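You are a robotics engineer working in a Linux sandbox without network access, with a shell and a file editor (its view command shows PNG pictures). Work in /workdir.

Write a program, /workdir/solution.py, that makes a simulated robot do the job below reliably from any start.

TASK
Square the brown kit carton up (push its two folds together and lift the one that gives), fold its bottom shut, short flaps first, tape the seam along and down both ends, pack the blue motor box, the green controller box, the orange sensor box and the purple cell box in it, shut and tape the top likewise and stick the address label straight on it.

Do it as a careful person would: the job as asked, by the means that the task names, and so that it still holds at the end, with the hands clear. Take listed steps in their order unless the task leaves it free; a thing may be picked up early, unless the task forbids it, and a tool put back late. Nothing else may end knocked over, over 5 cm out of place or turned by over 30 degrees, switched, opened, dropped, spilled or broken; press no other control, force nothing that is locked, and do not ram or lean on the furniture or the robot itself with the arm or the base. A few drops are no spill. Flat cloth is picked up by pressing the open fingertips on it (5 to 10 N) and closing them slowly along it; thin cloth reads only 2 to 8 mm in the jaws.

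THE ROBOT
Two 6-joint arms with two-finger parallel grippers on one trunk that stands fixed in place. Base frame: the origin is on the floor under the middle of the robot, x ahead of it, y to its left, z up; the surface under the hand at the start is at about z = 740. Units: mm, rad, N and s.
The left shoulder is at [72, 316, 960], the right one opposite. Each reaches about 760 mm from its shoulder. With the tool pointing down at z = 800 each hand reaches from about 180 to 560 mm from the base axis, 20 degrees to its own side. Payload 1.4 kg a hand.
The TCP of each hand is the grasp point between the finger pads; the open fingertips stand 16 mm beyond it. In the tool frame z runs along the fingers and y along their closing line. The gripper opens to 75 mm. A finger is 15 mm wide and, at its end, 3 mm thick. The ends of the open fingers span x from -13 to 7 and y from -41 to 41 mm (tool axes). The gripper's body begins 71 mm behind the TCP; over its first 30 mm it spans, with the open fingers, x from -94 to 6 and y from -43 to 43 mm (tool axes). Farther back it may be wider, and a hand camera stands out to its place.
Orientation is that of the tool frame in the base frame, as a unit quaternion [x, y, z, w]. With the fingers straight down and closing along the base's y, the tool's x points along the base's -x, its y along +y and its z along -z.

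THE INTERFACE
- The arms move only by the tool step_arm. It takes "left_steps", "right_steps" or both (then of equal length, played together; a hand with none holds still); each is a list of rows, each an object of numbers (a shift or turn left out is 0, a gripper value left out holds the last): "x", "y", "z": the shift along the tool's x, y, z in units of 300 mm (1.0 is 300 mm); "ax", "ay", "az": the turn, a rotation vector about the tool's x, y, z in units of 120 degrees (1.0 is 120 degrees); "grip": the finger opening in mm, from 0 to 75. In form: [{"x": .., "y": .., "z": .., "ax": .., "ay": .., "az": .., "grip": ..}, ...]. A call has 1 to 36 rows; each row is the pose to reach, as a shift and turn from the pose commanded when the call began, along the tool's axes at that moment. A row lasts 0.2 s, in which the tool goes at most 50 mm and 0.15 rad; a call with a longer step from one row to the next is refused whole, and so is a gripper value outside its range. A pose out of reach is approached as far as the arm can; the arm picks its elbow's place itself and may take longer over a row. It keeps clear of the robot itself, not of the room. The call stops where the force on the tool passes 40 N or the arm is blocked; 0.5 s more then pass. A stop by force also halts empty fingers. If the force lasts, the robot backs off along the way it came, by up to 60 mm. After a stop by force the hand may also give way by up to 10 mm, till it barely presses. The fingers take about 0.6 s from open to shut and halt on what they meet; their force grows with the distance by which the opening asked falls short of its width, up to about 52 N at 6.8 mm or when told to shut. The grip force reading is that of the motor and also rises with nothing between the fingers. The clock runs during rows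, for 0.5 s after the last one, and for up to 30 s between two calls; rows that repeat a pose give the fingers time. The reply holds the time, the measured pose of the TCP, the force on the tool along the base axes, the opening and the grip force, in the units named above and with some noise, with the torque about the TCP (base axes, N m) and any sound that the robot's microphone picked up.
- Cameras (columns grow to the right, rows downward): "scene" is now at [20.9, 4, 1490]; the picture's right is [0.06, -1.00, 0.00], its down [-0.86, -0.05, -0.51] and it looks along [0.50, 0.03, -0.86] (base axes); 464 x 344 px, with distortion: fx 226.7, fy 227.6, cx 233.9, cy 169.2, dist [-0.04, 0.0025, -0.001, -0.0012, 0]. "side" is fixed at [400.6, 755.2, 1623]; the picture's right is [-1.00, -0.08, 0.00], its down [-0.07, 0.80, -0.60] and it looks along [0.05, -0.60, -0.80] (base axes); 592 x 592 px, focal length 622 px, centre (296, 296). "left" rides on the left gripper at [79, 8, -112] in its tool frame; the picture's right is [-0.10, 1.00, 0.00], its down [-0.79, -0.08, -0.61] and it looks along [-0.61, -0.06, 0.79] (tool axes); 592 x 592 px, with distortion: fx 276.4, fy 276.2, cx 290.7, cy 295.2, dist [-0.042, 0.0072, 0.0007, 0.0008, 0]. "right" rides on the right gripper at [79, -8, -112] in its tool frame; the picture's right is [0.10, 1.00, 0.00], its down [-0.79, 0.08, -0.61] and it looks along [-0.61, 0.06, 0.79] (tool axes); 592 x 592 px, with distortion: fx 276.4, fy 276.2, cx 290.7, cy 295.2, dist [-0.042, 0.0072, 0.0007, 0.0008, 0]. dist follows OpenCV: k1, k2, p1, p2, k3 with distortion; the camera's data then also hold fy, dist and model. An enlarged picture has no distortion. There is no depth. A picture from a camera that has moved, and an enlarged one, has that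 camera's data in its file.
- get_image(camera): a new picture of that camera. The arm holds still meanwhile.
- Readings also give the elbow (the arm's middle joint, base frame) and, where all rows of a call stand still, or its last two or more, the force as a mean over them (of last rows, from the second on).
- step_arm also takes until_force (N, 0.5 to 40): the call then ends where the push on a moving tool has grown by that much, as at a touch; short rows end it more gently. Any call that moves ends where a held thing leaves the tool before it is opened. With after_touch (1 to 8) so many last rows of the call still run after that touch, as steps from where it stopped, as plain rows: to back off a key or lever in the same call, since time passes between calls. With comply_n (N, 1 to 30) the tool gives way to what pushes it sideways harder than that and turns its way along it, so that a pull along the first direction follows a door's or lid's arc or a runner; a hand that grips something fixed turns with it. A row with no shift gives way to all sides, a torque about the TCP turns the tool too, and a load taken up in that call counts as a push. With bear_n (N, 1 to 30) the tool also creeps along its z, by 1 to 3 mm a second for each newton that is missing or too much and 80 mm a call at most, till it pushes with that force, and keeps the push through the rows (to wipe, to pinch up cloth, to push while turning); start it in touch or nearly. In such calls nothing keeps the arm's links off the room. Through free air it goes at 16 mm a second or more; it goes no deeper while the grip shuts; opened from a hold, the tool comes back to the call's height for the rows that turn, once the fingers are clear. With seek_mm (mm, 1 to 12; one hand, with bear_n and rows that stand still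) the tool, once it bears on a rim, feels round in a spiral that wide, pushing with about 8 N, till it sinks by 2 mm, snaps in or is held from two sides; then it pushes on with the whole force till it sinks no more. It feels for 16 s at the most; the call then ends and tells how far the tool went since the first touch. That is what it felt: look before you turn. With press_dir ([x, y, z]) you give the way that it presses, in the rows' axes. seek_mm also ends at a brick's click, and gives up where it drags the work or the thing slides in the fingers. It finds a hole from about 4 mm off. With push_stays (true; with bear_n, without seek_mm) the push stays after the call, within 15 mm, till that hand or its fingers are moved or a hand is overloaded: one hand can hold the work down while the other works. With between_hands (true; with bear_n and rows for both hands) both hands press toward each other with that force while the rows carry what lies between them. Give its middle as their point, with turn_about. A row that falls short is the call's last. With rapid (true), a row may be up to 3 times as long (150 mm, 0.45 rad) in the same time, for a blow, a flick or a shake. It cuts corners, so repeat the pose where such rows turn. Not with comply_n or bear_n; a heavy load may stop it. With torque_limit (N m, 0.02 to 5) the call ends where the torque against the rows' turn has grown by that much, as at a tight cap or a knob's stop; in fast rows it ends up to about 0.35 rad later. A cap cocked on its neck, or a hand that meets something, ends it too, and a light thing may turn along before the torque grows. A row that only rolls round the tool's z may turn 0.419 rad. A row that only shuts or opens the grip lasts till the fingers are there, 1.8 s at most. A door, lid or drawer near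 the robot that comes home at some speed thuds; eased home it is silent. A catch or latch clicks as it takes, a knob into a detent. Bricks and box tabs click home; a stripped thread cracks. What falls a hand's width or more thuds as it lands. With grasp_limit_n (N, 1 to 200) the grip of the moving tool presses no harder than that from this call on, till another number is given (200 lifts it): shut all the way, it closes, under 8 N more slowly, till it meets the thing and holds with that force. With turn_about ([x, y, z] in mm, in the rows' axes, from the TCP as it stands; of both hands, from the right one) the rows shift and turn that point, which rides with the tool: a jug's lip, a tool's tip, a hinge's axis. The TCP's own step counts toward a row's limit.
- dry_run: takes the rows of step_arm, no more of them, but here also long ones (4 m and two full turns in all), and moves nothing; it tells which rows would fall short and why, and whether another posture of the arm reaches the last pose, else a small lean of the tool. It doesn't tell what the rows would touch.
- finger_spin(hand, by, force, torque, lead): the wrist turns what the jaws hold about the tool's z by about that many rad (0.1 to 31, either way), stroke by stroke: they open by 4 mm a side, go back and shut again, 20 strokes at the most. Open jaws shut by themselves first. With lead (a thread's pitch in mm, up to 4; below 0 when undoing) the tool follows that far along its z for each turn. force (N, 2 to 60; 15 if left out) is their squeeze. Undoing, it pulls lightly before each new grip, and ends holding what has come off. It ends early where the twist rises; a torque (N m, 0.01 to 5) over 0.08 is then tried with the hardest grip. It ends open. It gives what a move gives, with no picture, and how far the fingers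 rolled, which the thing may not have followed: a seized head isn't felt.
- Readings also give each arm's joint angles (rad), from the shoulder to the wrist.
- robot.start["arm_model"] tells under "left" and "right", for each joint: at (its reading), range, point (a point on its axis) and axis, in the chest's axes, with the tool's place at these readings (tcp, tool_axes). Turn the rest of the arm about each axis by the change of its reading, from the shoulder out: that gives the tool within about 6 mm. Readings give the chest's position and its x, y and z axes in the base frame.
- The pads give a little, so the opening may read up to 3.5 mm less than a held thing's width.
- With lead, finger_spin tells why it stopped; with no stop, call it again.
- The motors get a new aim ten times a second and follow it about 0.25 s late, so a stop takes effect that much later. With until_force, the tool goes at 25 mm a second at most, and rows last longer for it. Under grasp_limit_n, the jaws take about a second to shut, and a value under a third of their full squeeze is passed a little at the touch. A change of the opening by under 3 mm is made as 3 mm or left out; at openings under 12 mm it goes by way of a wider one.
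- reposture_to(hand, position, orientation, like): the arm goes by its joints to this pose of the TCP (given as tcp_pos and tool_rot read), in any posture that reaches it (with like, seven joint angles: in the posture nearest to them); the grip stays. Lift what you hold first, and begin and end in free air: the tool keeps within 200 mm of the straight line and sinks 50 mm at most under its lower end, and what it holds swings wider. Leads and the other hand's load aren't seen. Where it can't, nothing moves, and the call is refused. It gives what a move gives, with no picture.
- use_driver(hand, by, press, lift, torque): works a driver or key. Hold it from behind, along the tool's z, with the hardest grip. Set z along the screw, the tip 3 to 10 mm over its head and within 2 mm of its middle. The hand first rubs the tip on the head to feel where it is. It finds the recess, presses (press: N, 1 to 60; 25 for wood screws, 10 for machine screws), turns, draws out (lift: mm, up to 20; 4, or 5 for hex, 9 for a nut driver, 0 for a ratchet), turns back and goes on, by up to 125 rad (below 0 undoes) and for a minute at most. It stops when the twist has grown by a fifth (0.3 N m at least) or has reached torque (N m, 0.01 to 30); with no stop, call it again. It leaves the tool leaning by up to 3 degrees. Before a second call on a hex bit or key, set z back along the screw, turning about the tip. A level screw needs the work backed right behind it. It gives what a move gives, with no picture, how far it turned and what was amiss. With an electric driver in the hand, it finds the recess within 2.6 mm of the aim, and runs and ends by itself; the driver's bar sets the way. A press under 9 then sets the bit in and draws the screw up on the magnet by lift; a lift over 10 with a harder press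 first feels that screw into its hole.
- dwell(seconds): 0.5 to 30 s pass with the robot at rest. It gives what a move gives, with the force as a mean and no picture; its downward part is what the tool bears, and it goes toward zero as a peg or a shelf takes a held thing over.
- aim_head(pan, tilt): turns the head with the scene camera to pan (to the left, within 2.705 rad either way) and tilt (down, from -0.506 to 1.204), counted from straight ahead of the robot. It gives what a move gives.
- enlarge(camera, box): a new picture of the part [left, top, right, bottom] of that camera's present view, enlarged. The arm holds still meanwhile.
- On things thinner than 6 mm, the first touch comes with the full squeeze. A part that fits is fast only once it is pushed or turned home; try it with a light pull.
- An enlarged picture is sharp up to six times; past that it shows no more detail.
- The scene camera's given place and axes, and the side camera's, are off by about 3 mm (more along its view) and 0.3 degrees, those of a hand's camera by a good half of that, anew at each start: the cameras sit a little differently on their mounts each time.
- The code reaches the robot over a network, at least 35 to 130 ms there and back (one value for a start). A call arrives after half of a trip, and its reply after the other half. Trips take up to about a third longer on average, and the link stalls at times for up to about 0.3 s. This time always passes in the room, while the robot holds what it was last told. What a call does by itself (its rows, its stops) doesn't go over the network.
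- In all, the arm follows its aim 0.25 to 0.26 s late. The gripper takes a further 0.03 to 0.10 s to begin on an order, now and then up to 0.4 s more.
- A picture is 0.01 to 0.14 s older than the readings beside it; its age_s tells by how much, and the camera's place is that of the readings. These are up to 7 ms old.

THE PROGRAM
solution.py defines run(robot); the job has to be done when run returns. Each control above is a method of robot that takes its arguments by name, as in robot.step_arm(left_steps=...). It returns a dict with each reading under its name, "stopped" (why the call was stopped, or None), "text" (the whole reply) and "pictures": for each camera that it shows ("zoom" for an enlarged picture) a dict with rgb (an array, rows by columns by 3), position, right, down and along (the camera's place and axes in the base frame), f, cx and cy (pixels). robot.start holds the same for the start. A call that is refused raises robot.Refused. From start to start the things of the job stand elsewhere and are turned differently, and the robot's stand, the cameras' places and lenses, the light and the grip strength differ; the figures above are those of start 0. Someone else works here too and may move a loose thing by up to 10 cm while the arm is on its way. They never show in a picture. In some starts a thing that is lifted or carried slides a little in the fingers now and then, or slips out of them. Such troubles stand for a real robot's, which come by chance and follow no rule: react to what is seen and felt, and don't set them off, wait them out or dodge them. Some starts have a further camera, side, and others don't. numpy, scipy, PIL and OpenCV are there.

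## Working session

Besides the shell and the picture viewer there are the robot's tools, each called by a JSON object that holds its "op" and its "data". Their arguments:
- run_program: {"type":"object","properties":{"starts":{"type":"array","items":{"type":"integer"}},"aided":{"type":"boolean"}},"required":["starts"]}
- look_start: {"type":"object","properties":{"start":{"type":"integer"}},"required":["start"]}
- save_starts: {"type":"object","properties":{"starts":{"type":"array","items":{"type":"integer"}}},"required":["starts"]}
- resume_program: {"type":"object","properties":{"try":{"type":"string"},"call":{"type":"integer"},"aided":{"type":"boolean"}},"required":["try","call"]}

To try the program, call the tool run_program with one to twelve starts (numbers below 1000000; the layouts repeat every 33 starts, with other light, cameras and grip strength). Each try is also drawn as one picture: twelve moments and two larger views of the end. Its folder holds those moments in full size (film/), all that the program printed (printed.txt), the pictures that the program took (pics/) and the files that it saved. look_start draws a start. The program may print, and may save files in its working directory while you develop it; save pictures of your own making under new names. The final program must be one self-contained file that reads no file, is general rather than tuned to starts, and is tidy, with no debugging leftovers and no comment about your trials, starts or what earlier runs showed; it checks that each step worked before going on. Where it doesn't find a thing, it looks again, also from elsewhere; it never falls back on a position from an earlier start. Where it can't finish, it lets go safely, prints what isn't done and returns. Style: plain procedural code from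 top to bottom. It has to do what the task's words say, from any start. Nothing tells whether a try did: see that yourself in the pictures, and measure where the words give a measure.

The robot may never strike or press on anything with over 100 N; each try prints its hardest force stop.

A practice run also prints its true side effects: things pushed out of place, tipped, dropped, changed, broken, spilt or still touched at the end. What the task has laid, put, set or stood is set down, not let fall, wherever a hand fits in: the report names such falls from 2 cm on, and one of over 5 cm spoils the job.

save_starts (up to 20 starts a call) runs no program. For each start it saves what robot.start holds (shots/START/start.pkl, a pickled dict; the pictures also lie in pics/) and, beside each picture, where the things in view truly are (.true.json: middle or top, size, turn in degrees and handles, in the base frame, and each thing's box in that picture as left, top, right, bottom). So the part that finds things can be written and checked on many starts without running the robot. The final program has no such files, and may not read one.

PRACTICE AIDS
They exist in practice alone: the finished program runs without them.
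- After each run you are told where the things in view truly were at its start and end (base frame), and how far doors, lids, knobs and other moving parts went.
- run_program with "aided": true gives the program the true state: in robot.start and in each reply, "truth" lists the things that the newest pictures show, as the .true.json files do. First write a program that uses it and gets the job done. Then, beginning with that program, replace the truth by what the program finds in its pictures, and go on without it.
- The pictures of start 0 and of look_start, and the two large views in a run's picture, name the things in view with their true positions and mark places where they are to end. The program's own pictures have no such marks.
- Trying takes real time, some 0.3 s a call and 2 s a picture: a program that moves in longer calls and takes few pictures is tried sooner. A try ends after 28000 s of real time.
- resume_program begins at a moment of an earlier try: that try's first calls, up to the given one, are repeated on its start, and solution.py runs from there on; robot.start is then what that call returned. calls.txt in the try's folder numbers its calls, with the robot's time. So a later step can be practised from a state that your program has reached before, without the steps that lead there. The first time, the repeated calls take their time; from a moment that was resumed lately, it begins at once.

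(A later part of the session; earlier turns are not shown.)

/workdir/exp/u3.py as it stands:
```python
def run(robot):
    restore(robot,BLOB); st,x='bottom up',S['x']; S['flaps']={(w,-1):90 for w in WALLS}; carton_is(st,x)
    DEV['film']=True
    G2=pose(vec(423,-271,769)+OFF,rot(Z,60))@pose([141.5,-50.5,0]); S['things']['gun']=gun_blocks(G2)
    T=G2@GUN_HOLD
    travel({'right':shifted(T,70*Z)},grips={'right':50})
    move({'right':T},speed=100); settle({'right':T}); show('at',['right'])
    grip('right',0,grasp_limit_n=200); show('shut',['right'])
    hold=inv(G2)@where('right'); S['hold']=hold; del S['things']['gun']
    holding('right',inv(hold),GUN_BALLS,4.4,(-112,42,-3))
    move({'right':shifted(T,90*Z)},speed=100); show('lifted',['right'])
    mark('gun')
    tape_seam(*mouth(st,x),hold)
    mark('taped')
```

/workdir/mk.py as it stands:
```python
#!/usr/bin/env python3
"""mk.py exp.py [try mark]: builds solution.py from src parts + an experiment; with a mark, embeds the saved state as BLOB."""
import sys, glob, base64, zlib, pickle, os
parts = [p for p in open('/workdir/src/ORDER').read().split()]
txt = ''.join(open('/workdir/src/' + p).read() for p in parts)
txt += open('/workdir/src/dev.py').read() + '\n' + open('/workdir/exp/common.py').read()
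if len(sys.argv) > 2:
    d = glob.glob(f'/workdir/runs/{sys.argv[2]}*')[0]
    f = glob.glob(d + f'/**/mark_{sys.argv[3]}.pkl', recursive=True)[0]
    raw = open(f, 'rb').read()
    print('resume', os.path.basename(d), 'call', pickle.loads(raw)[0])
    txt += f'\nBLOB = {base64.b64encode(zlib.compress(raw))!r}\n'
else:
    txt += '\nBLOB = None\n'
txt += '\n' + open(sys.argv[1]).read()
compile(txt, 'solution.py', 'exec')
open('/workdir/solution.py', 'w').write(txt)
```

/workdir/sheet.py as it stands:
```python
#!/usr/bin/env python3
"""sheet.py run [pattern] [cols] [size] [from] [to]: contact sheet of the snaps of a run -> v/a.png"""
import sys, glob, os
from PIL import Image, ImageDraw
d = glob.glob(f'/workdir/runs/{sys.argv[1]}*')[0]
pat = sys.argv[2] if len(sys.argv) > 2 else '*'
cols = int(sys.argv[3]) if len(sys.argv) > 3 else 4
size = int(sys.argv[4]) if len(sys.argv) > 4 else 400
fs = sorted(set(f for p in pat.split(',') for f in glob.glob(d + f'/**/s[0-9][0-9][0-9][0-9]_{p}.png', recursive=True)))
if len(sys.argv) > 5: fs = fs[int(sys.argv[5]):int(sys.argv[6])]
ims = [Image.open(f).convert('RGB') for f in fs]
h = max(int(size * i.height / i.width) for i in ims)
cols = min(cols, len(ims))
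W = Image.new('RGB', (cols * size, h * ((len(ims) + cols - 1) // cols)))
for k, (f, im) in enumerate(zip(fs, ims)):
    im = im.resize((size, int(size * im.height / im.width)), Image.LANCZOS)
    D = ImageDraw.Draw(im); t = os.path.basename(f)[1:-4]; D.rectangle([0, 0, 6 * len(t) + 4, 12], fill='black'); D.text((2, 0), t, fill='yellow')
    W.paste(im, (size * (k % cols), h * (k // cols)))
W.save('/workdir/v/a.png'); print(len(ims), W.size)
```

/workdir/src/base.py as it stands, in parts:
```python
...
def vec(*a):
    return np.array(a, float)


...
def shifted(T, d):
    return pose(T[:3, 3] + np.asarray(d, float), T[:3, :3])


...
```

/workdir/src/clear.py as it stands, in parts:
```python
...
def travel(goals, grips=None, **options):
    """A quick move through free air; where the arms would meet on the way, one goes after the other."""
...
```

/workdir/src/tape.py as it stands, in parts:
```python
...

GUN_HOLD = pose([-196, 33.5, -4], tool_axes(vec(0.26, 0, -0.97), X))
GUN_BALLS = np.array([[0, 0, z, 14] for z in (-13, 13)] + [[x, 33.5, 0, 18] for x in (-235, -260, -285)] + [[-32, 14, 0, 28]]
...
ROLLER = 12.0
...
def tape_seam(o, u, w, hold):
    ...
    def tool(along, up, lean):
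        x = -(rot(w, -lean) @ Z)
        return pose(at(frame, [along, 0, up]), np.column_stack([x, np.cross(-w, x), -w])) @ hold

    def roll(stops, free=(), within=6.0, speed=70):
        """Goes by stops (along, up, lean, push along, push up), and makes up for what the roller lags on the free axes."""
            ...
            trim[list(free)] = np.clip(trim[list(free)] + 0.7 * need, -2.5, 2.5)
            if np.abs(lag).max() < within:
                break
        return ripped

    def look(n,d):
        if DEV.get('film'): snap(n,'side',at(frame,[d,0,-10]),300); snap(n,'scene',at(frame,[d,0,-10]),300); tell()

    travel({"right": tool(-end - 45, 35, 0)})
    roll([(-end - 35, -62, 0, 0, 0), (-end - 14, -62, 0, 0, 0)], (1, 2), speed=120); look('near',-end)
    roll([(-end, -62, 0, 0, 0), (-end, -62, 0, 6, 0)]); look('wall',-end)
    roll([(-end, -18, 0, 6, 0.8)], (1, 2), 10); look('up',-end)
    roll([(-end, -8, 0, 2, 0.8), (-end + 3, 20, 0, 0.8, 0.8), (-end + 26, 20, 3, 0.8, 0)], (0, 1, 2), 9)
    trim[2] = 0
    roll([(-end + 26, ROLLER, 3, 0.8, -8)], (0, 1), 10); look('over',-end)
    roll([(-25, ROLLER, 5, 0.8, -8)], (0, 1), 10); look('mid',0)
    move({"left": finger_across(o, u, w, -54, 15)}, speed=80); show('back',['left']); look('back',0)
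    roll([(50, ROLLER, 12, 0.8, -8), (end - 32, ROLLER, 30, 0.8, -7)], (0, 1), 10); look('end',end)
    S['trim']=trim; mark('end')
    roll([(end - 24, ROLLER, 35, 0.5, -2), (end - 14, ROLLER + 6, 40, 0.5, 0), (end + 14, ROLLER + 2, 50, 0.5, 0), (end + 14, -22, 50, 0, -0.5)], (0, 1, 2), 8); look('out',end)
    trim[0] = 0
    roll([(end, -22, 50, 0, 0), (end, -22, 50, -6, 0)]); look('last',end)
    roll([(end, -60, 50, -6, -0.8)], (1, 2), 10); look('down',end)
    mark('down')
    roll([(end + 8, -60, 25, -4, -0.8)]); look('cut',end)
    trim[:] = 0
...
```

View /workdir/v/a.png

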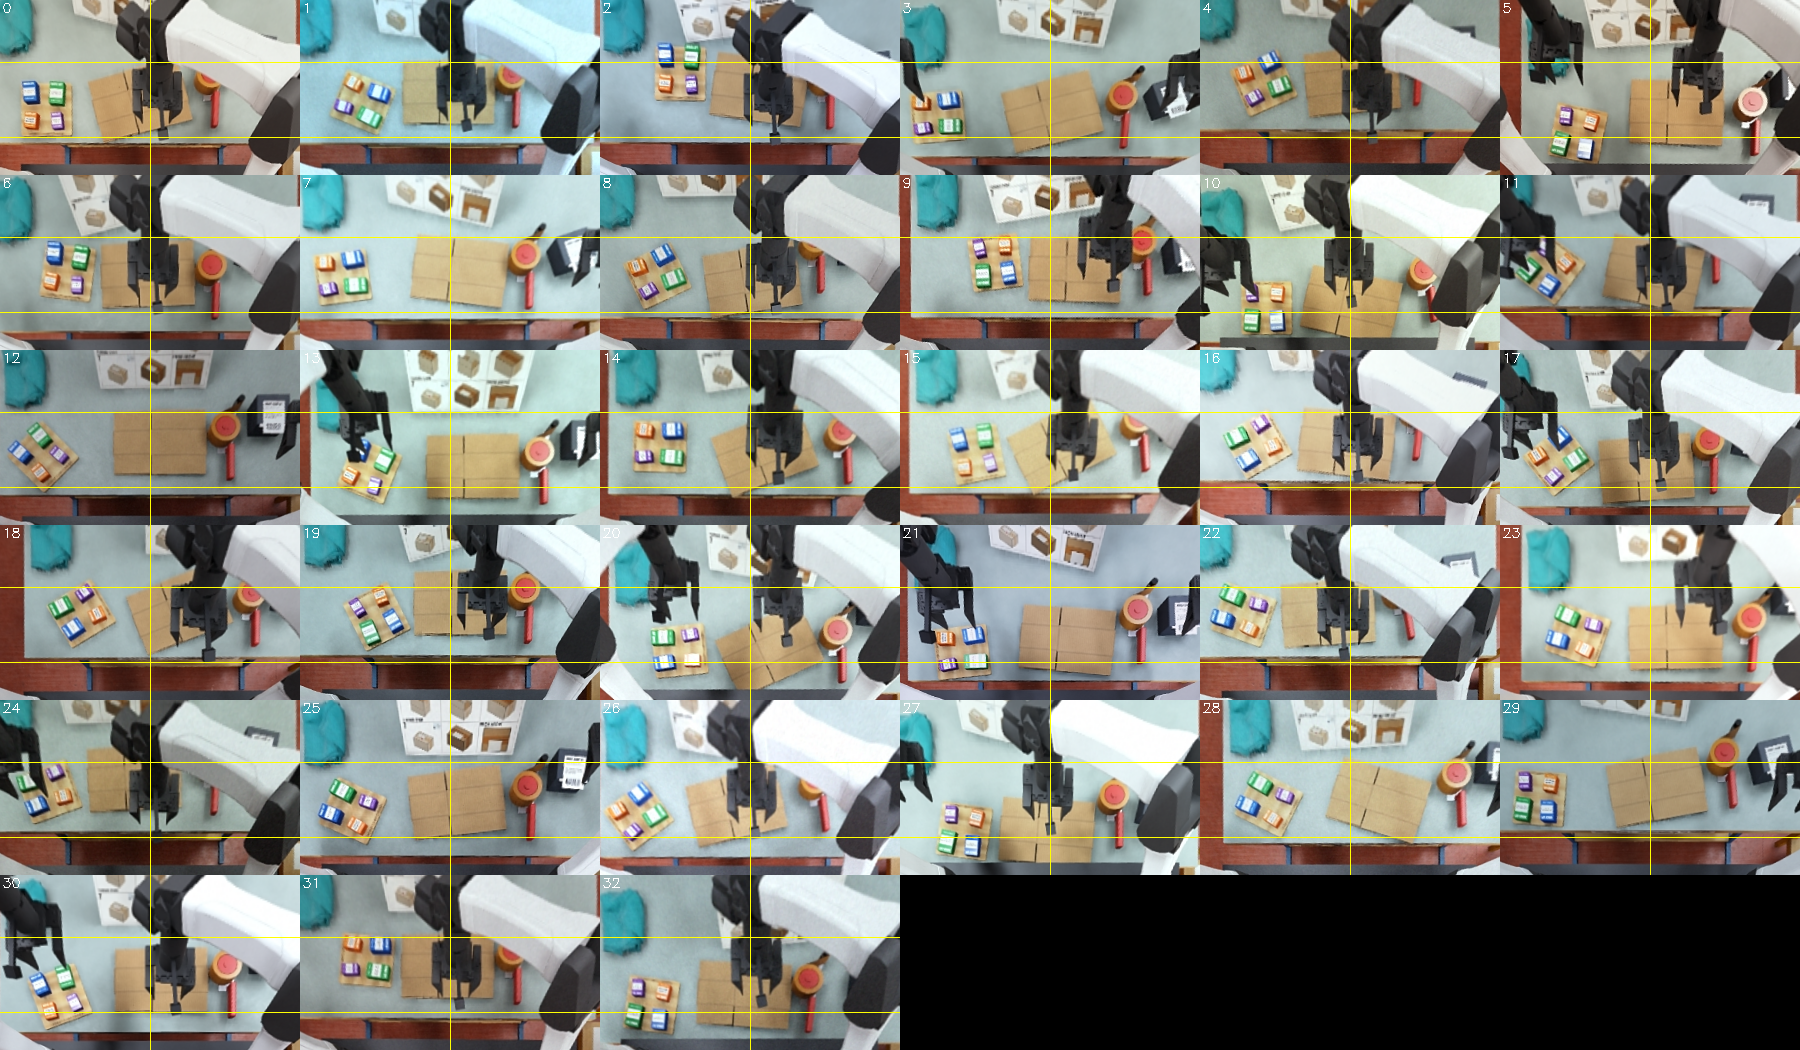

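```bash
cd /workdir; python3 - <<'E'
t=open('src/tape.py').read()
t=t.replace("vec(0.26, 0, -0.97)","vec(0.2, 0, -0.98)")
t=t.replace('''    travel({"right": tool(-end - 45, 35, 0)})
    roll([(-end - 35, -62, 0, 0, 0), (-end - 14, -62, 0, 0, 0)], (1, 2), speed=120); look('near',-end)
    roll([(-end, -62, 0, 0, 0), (-end, -62, 0, 6, 0)]); look('wall',-end)
    roll([(-end, -18, 0, 6, 0.8)], (1, 2), 10); look('up',-end)
    roll([(-end, -8, 0, 2, 0.8), (-end + 3, 20, 0, 0.8, 0.8), (-end + 26, 20, 3, 0.8, 0)], (0, 1, 2), 9)
    trim[2] = 0
    roll([(-end + 26, ROLLER, 3, 0.8, -8)], (0, 1), 10); look('over',-end)
    roll([(-25, ROLLER, 5, 0.8, -8)], (0, 1), 10); look('mid',0)
''','''    travel({"right": shifted(tool(-end - 30, -20, 3), -60 * w)})
    roll([(-end - 28, -45, 3, 0, 0), (-end - 14, -62, 3, 0, 0)], (1, 2), speed=120); look('near',-end)
    roll([(-end, -62, 3, 0, 0), (-end, -62, 3, 6, 0)]); look('wall',-end)
    roll([(-end, -18, 3, 6, 0.8)], (1, 2), 10); look('up',-end)
    roll([(-end, -8, 4, 2, 0.8), (-end + 3, 20, 7, 0.8, 0.8), (-end + 26, 20, 10, 0.8, 0)], (0, 1, 2), 9)
    trim[2] = 0
    roll([(-end + 26, ROLLER, 10, 0.8, -8)], (0, 1), 10); look('over',-end)
    roll([(-30, ROLLER, 10, 0.8, -8)], (0, 1), 10); look('mid',0)
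''').replace("(50, ROLLER, 12,","(50, ROLLER, 15,").replace(", 50, ",", 47, ")
open('src/tape.py','w').write(t)
E
./mk.py exp/u3.py 070 held && ./dry.py -v | cut -c1-150 | grep -v " at "
```

```text
resume 070_start45 call 172
173 r m 0.78 q [  9.   8. 101.  43.  49. -43.]
174 r m 0.26 q [-16.  25. 113.  43.  79. 103.]
175 r m 0.26 q [-16.  35. 117.  28.  79. 103.]
176 r m 0.26 q [-16.  35. 117.  28.  79. 103.]
177 r m 0.26 q [-16.  31. 116.  31.  75. 103.]
178 r m 0.25 q [-16.  15. 105.  50.  75. 103.]
179 r m 0.23 q [  7.  18.  56.  21.  28. -27.]
180 r m 0.31 q [ 13.  36.  63.   6.  33. -22.]
181 r m 0.44 q [ 14.  35.  72.   2.  35. -22.]
182 r m 0.44 q [ 14.  35.  72.   2.  35. -22.]
183 r m 0.45 q [ 17.  32.  79.  11.  28. -11.]
184 r m 0.39 q [ 17.  31.  69.  20.  28. -11.]
185 r m 0.38 q [ 17.  31.  68.  17.  27. -11.]
186 r m 0.38 q [ 17.  31.  68.  17.  27. -11.]
187 r m 0.34 q [ 17.  27.  65.  13.  35. -23.]
188 r m 0.51 q [ 19.  20.  77.   9.  40. -25.]
189 r m 0.51 q [ 19.  20.  77.  10.  41. -25.]
190 r m 0.52 q [ 19.  20.  78.  11.  41. -25.]
191 r m 0.56 q [ 19.  22.  80.  11.  42. -26.]
192 r m 0.62 q [ 20.  19.  84.   9.  43. -25.]
193 l m 0.62 q [ 14.  13. 132.   9.  37. -46.]
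194 r m 0.83 q [ 27.   8.  98.   4.  49. -23.]
195 r m 0.89 q [ 59. -15. 124.  -6.  84. -32.]
196 r m 0.67 q [ 83. -12. 137. -34. 112. -51.]
197 r m 0.66 q [ 83. -11. 137. -31. 112. -49.]
198 r m 0.65 q [ 83. -11. 138. -30. 112. -48.]
199 r m 0.64 q [ 79. -12. 138. -29. 114. -54.]
200 r m 0.54 q [ 79.  -6. 144. -39. 114. -53.]
201 r m 0.54 q [ 79.  -6. 144. -41. 112. -53.]
202 r m 0.54 q [ 79.  -6. 144. -41. 112. -53.]
203 r m 0.56 q [ 77.  -8. 143. -38. 109. -50.]
204 r m 0.70 q [ 63. -14. 135. -27.  88. -29.]
dry ok, t 49
```

```bash
cd /workdir && ls && wc -l src/*.py && ls runs | tail -5 && cat exp/u3.py && cat src/tape.py
```

```text
a1.py
a10.py
a11.py
a12.py
a13.py
a14.py
a15.py
a16.py
a17.py
a18.py
a19.py
a2.py
a20.py
a21.py
a22.py
a23.py
a24.py
a25.py
a3.py
a4.py
a5.py
a6.py
a7.py
a8.py
a9.py
b1.py
b2.py
dry.py
exp
lib.py
mk.py
pics
runs
sheet.py
shots
solution.py
src
start0
tab.py
tm.py
v
  290 src/base.py
  122 src/cal.py
   84 src/carton.py
   82 src/clear.py
  133 src/dev.py
   93 src/flaps.py
  201 src/see.py
   97 src/square.py
   73 src/tape.py
   78 src/turn.py
 1253 total
066_start45
067_start45
068_start45
069_start45
070_start45
def run(robot):
    restore(robot,BLOB); st,x='bottom up',S['x']; S['flaps']={(w,-1):90 for w in WALLS}; carton_is(st,x)
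    DEV['film']=True
    G2=pose(vec(423,-271,769)+OFF,rot(Z,60))@pose([141.5,-50.5,0]); S['things']['gun']=gun_blocks(G2)
    T=G2@GUN_HOLD
    travel({'right':shifted(T,70*Z)},grips={'right':50})
    move({'right':T},speed=100); settle({'right':T}); show('at',['right'])
    grip('right',0,grasp_limit_n=200); show('shut',['right'])
    hold=inv(G2)@where('right'); S['hold']=hold; del S['things']['gun']
    holding('right',inv(hold),GUN_BALLS,4.4,(-112,42,-3))
    move({'right':shifted(T,90*Z)},speed=100); show('lifted',['right'])
    mark('gun')
    tape_seam(*mouth(st,x),hold)
    mark('taped')


# ---------------------------------------------------------------- taping

GUN_HOLD = pose([-196, 33.5, -4], tool_axes(vec(0.2, 0, -0.98), X))
GUN_BALLS = np.array([[0, 0, z, 14] for z in (-13, 13)] + [[x, 33.5, 0, 18] for x in (-235, -260, -285)] + [[-32, 14, 0, 28]]
                     + [[-107 + 28 * math.cos(a), 58.5 + 28 * math.sin(a), z, 27] for a in range(6) for z in (-5, 5)], float)
ROLLER = 12.0


def gun_blocks(G):
    """The tape gun: roller, roll, handle and side plate. G lies in the roller, with -x toward the handle."""
    return [(G, vec(12, 12, 26), 12), (G @ pose([-107, 58.5, 0]), vec(55, 55, 29), 55), (G @ pose([-228, 33.5, 0]), vec(71, 11, 17)),
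            (G @ pose([-50, 18, 0], rot(Z, -20)), vec(50, 22, 29))]


def holding(hand, T, balls, weight=0.0, centre=(0, 0, 0)):
    """Notes that a hand carries a thing, which lies at T in the tool's frame."""
    S["held"][hand] = np.column_stack([at(T, balls[:, :3]), balls[:, 3]])
    S["load"][hand] = weight, at(T, centre)


def heard(sound):
    return any(line.startswith("heard") and sound in line for line in S["reply"]["text"].split("\n"))


def tape_seam(o, u, w, hold):
    """Rolls tape up the far end, along the seam and down the near end; hold is the tool's pose in the gun's frame."""
    frame, roller = pose(o + 2 * Z, np.column_stack([-u, -w, Z])), inv(hold)[:3, 3]
    end, trim = HALF[0] + ROLLER, np.zeros(3)

    def tool(along, up, lean):
        x = -(rot(w, -lean) @ Z)
        return pose(at(frame, [along, 0, up]), np.column_stack([x, np.cross(-w, x), -w])) @ hold

    def roll(stops, free=(), within=6.0, speed=70):
        """Goes by stops (along, up, lean, push along, push up), and makes up for what the roller lags on the free axes."""
        ripped = False
        for _ in range(3):
            if move({"right": [pressing("right", tool(*s[:3]), frame[:3, :3] @ (trim + (s[3], 0, s[4])), roller) for s in stops]}, speed=speed, turn=0.5):
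                raise Trouble("the tape gun was held up")
            ripped, stops = ripped or heard("rip"), stops[-1:]
            G=where('right')@inv(hold); print(f"[{DEV['n']}] {stops[0]} at {at(inv(frame),G[:3,3])} lean {math.degrees(math.atan2(G[:3,0]@u,-G[2,0])):.0f} roll {math.degrees(math.asin(G[2,2])):.0f} trim {trim} F {force('right')@frame[:3,:3]}",[l for l in S['reply']['text'].split('\n') if 'hear' in l])
            if not free:
                break
            lag, need = shortfall("right", tool(*stops[0][:3]), roller, frame[:3, free].T)
            trim[list(free)] = np.clip(trim[list(free)] + 0.7 * need, -2.5, 2.5)
            if np.abs(lag).max() < within:
                break
        return ripped

    def look(n,d):
        if DEV.get('film'): snap(n,'side',at(frame,[d,0,-10]),300); snap(n,'scene',at(frame,[d,0,-10]),300); tell()

    travel({"right": shifted(tool(-end - 30, -20, 3), -60 * w)})
    roll([(-end - 28, -45, 3, 0, 0), (-end - 14, -62, 3, 0, 0)], (1, 2), speed=120); look('near',-end)
    roll([(-end, -62, 3, 0, 0), (-end, -62, 3, 6, 0)]); look('wall',-end)
    roll([(-end, -18, 3, 6, 0.8)], (1, 2), 10); look('up',-end)
    roll([(-end, -8, 4, 2, 0.8), (-end + 3, 20, 7, 0.8, 0.8), (-end + 26, 20, 10, 0.8, 0)], (0, 1, 2), 9)
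    trim[2] = 0
    roll([(-end + 26, ROLLER, 10, 0.8, -8)], (0, 1), 10); look('over',-end)
    roll([(-30, ROLLER, 10, 0.8, -8)], (0, 1), 10); look('mid',0)
    move({"left": finger_across(o, u, w, -54, 15)}, speed=80); show('back',['left']); look('back',0)
    roll([(50, ROLLER, 15, 0.8, -8), (end - 32, ROLLER, 30, 0.8, -7)], (0, 1), 10); look('end',end)
    S['trim']=trim; mark('end')
    roll([(end - 24, ROLLER, 35, 0.5, -2), (end - 14, ROLLER + 6, 40, 0.5, 0), (end + 14, ROLLER + 2, 47, 0.5, 0), (end + 14, -22, 47, 0, -0.5)], (0, 1, 2), 8); look('out',end)
    trim[0] = 0
    roll([(end, -22, 47, 0, 0), (end, -22, 47, -6, 0)]); look('last',end)
    roll([(end, -60, 47, -6, -0.8)], (1, 2), 10); look('down',end)
    mark('down')
    roll([(end + 8, -60, 25, -4, -0.8)]); look('cut',end)
    trim[:] = 0
    roll([(end + 8, -60, 25, 0, 0), (end + 45, -50, 25, 0, 0), (end + 45, 40, 20, 0, 0)], speed=120); look('off',end)
```

{"op": "resume_program", "data": {"try": "070_start45", "call": 172, "aided": true}}

```text
start 45: the program ran to its end; ended at 275 s after 49 calls; force stops 0; side effects: kit carton back bottom is still touched; kit carton front bottom is still touched; camp gun is still touched; picture: runs/071_start45/film.png
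truly, at the start (base frame, mm): brown kit carton middle [479.0, 34.0, 742.0], turned -90.0 degrees; blue motor box middle [431.0, 501.0, 762.0], turned -42.0 degrees; brown kit carton inside top [435.0, 34.0, 818.0], turned -90.0 degrees; green controller box middle [499.0, 429.0, 759.0], turned -49.0 degrees; orange sensor box middle [354.0, 425.0, 760.0], turned -51.0 degrees; purple cell box middle [424.0, 353.0, 759.0], turned -40.0 degrees; address label middle [529.0, -450.0, 815.0], turned -90.0 degrees; red tape gun middle [476.0, -295.0, 769.0], turned 0.0 degrees; label feeder middle [555.0, -450.0, 777.0], turned -90.0 degrees; brown kit carton right bottom flap middle [394.0, -151.0, 744.0], turned to -0.0 degrees (shut 90.0, open 0.0); order board middle [425.0, 425.0, 744.0], turned -45.0 degrees; brown kit carton back bottom flap middle [390.0, -116.0, 751.0], turned to 0.0 degrees (shut 90.0, open 0.0); brown kit carton right wall middle [479.0, -151.0, 744.0], turned to 2.0 degrees (shut 90.0, open 0.0); brown kit carton back wall middle [479.0, -116.0, 751.0], turned to 178.0 degrees (shut 90.0, open 0.0); brown kit carton back top flap middle [568.0, -116.0, 751.0], turned to 0.0 degrees (shut 90.0, open 0.0)
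truly, at the end (base frame, mm): brown kit carton middle [414.0, -16.0, 866.0], turned -15.0 degrees; blue motor box middle [431.0, 501.0, 762.0], turned -42.0 degrees; brown kit carton inside top [435.0, 59.0, 909.0], turned -15.0 degrees; green controller box middle [499.0, 429.0, 759.0], turned -49.0 degrees; orange sensor box middle [354.0, 425.0, 760.0], turned -51.0 degrees; purple cell box middle [424.0, 353.0, 759.0], turned -40.0 degrees; address label middle [529.0, -450.0, 815.0], turned -90.0 degrees; brown kit carton left bottom flap middle [364.0, 77.0, 901.0], turned to 106.1 degrees (shut 90.0, open 0.0); brown kit carton back bottom flap middle [451.0, 95.0, 914.0], turned to 90.5 degrees (shut 90.0, open 0.0); brown kit carton front bottom flap middle [425.0, 22.0, 916.0], turned to 90.7 degrees (shut 90.0, open 0.0); red tape gun middle [258.0, 68.0, 1116.0], turned -15.0 degrees; brown kit carton left wall middle [329.0, 87.0, 864.0], turned to 87.5 degrees (shut 90.0, open 0.0); brown kit carton back wall middle [460.0, 131.0, 862.0], turned to 92.5 degrees (shut 90.0, open 0.0); brown kit carton right bottom flap middle [510.0, 41.0, 905.0], turned to 99.1 degrees (shut 90.0, open 0.0); brown kit carton left top flap middle [331.0, 84.0, 780.0], turned to 3.0 degrees (shut 90.0, open 0.0); brown kit carton back top flap middle [456.0, 117.0, 776.0], turned to 18.7 degrees (shut 90.0, open 0.0)
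truly, parts that move: brown kit carton right bottom flap turns from 90 (shut) to 0 (open) degrees: -0 at the start, -0 to 99.2 on the way, 99.1 at the end; brown kit carton back bottom flap turns from 90 (shut) to 0 (open) degrees: 0 at the start, 0 to 90.6 on the way, 90.5 at the end; brown kit carton right wall turns from 90 (shut) to 0 (open) degrees: 2 at the start, 2 to 87.5 on the way, 87.5 at the end; brown kit carton back wall turns from 90 (shut) to 0 (open) degrees: 178 at the start, 92.5 to 178 on the way, 92.5 at the end; brown kit carton back top flap turns from 90 (shut) to 0 (open) degrees: 0 at the start, -1.6 to 18.8 on the way, 18.7 at the end; brown kit carton left wall turns from 90 (shut) to 0 (open) degrees: 87.4 at the start, 87.4 to 87.5 on the way, 87.5 at the end; brown kit carton front bottom flap turns from 90 (shut) to 0 (open) degrees: 0.4 at the start, 0.4 to 90.8 on the way, 90.7 at the end; brown kit carton left bottom flap turns from 90 (shut) to 0 (open) degrees: 99.4 at the start, 99.4 to 106.1 on the way, 106.1 at the end
```

```bash
cd /workdir && ls runs | tail -3 && cat runs/071*/out.txt; ./sheet.py 071 '*' 6 300
```

```text
069_start45
070_start45
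071_start45
[177] at r tip [ 413.  -321.8  746.9] off [1.6 2.1 0.2] roff [ 0.3 -0.2  0.2] F [ 2.3  0.  -2. ] w 50.1 m 0.24 
[178] shut r tip [ 413.3 -321.7  746.6] off [ 1.9  2.2 -0. ] roff [ 0.2 -0.2  0.2] F [1.  0.4 0.5] w 21.9 m 0.24 
[179] lifted r tip [ 415.5 -321.2  836.8] off [ 0.4  0.7 -1.9] roff [ 0.1 -0.2  0.3] F [ 3.  -1.1 -5.3] w 21.9 m 0.23 
== mark gun call 179 t 231.2
[182] (np.float64(-139.5), -62, 3, 0, 0) at [-137.2    2.   -64.7] lean 2 roll 0 trim [0. 0. 0.] F [-6.4 -3.  -3. ] []
[184]  carton ([393.0, -62.0, 866.0], -19.0, 90) bbf=85.5 bw=92.5 fbf=90.7 ftf=2.3 lbf=106.1 ltf=1.2 lw=87.5 rbf=99.2
[185] (np.float64(-125.5), -62, 3, 6, 0) at [-120.9   -0.8  -58.6] lean 2 roll 0 trim [ 0.  -0.1  0.2] F [-8.8 -1.  -2.8] []
[187]  carton ([393.0, -62.0, 866.0], -19.0, 90) bbf=85.5 bw=92.5 fbf=90.7 ftf=2.3 lbf=106.1 ltf=1.2 lw=87.5 rbf=99.2
[188] (np.float64(-125.5), -18, 3, 6, 0.8) at [-119.9    3.7  -25.7] lean 2 roll 1 trim [ 0.  -0.1  0.2] F [-6.8  0.  -4.8] ['heard: rip']
[190]  carton ([393.0, -62.0, 866.0], -19.0, 90) bbf=85.5 bw=92.5 fbf=90.7 ftf=2.3 lbf=106.1 ltf=1.2 lw=87.5 rbf=99.2
[191] (np.float64(-99.5), 20, 10, 0.8, 0) at [-85.6  -4.4  23.1] lean 8 roll -1 trim [ 0.  -0.2  0.8] F [-3.9 -1.4 -1.3] ['heard: rip']
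[192] (np.float64(-99.5), 20, 10, 0.8, 0) at [-95.1  -1.6  21.7] lean 9 roll -0 trim [-0.6  0.2  0.5] F [ 1.9  1.4 -6.2] []
[193] (np.float64(-99.5), 12.0, 10, 0.8, -8) at [-88.6   2.8  11.2] lean 8 roll 1 trim [-0.9  0.3  0. ] F [-1.3 -0.2  4.2] ['heard: rip']
[194] (np.float64(-99.5), 12.0, 10, 0.8, -8) at [-90.7   4.3  11. ] lean 8 roll 1 trim [-1.3  0.2  0. ] F [1.8 0.4 3. ] []
[196]  carton ([393.0, -62.0, 866.0], -19.0, 90) bbf=90.6 bw=92.5 fbf=90.8 ftf=2.3 lbf=106.1 ltf=1.2 lw=87.5 rbf=99.1
[197] (-30, 12.0, 10, 0.8, -8) at [-47.4   1.9  10.7] lean 12 roll 0 trim [-1.5 -0.2  0. ] F [-3.  -0.8  4.2] ['heard: rip']
[198] (-30, 12.0, 10, 0.8, -8) at [-37.9   0.1  10.9] lean 11 roll -0 trim [-0.8 -0.7  0. ] F [ 0.  -0.3  2.4] ['heard: rip']
[200]  carton ([393.0, -62.0, 866.0], -19.0, 90) bbf=90.5 bw=92.5 fbf=90.8 ftf=2.3 lbf=106.1 ltf=1.2 lw=87.5 rbf=99.1
[201] back l tip [379.2  63.3 926.8] off [ 21.1 -41.7  73. ] roff [-14.  -12.7  -8.5] F [ 0.8 -5.3 13.4] w 0.0 m 0.58 
[203]  carton ([395.0, -24.0, 866.0], -22.0, 91) bbf=90.5 btf=18.8 bw=92.5 fbf=90.8 lbf=106.1 ltf=1.2 lw=87.5 rbf=99.1
[204] (np.float64(93.5), 12.0, 30, 0.8, -7) at [96.5 -1.6 10.3] lean 29 roll 0 trim [-0.5 -0.8  0. ] F [-2.5  0.2  1.6] ['heard: snap']
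[206]  carton ([395.0, -24.0, 866.0], -22.0, 91) bbf=90.5 btf=18.8 bw=92.5 fbf=90.7 lbf=106.1 ltf=1.3 lw=87.5 rbf=99.1
== mark end call 206 t 260.9
[207] (np.float64(139.5), -22, 47, 0, -0.5) at [139.9  -5.4 -15. ] lean 47 roll -1 trim [-0.6 -0.8  0. ] F [-0.8 -0.4 -2.6] []
[209]  carton ([395.0, -24.0, 866.0], -22.0, 92) bbf=90.5 btf=18.7 bw=92.5 fbf=90.7 lbf=106.1 ltf=1.3 lw=87.5 rbf=99.1
[210] (np.float64(125.5), -22, 47, -6, 0) at [126.4  -6.8 -15.9] lean 47 roll -1 trim [ 0.  -0.7 -0.5] F [ 3.9  2.4 -4.7] []
[212]  carton ([414.0, -16.0, 866.0], -15.0, 92) bbf=90.5 btf=18.7 bw=92.5 fbf=90.7 lbf=106.1 ltf=3.0 lw=87.5 rbf=99.1
[213] (np.float64(125.5), -60, 47, -6, -0.8) at [127.   -3.3 -56.4] lean 47 roll -0 trim [ 0.  -0.7 -0.5] F [ 5.5 -1.1 -2.1] []
[215]  carton ([414.0, -16.0, 866.0], -15.0, 92) bbf=90.5 btf=18.7 bw=92.5 fbf=90.7 lbf=106.1 ltf=3.0 lw=87.5 rbf=99.1
== mark down call 215 t 269.1
[216] (np.float64(133.5), -60, 25, -4, -0.8) at [134.7  -9.6 -53.4] lean 26 roll -2 trim [ 0.  -0.5 -0.6] F [8.3 1.1 0.4] []
[218]  carton ([414.0, -16.0, 866.0], -15.0, 92) bbf=90.5 btf=18.7 bw=92.5 fbf=90.7 lbf=106.1 ltf=3.0 lw=87.5 rbf=99.1
[219] (np.float64(170.5), 40, 20, 0, 0) at [172.   -4.8  44.2] lean 20 roll -1 trim [0. 0. 0.] F [ 0.5 -2.3 -2.9] []
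[221]  carton ([414.0, -16.0, 866.0], -15.0, 92) bbf=90.5 btf=18.7 bw=92.5 fbf=90.7 lbf=106.1 ltf=3.0 lw=87.5 rbf=99.1
== mark taped call 221 t 274.2
24 (1800, 1200)
```

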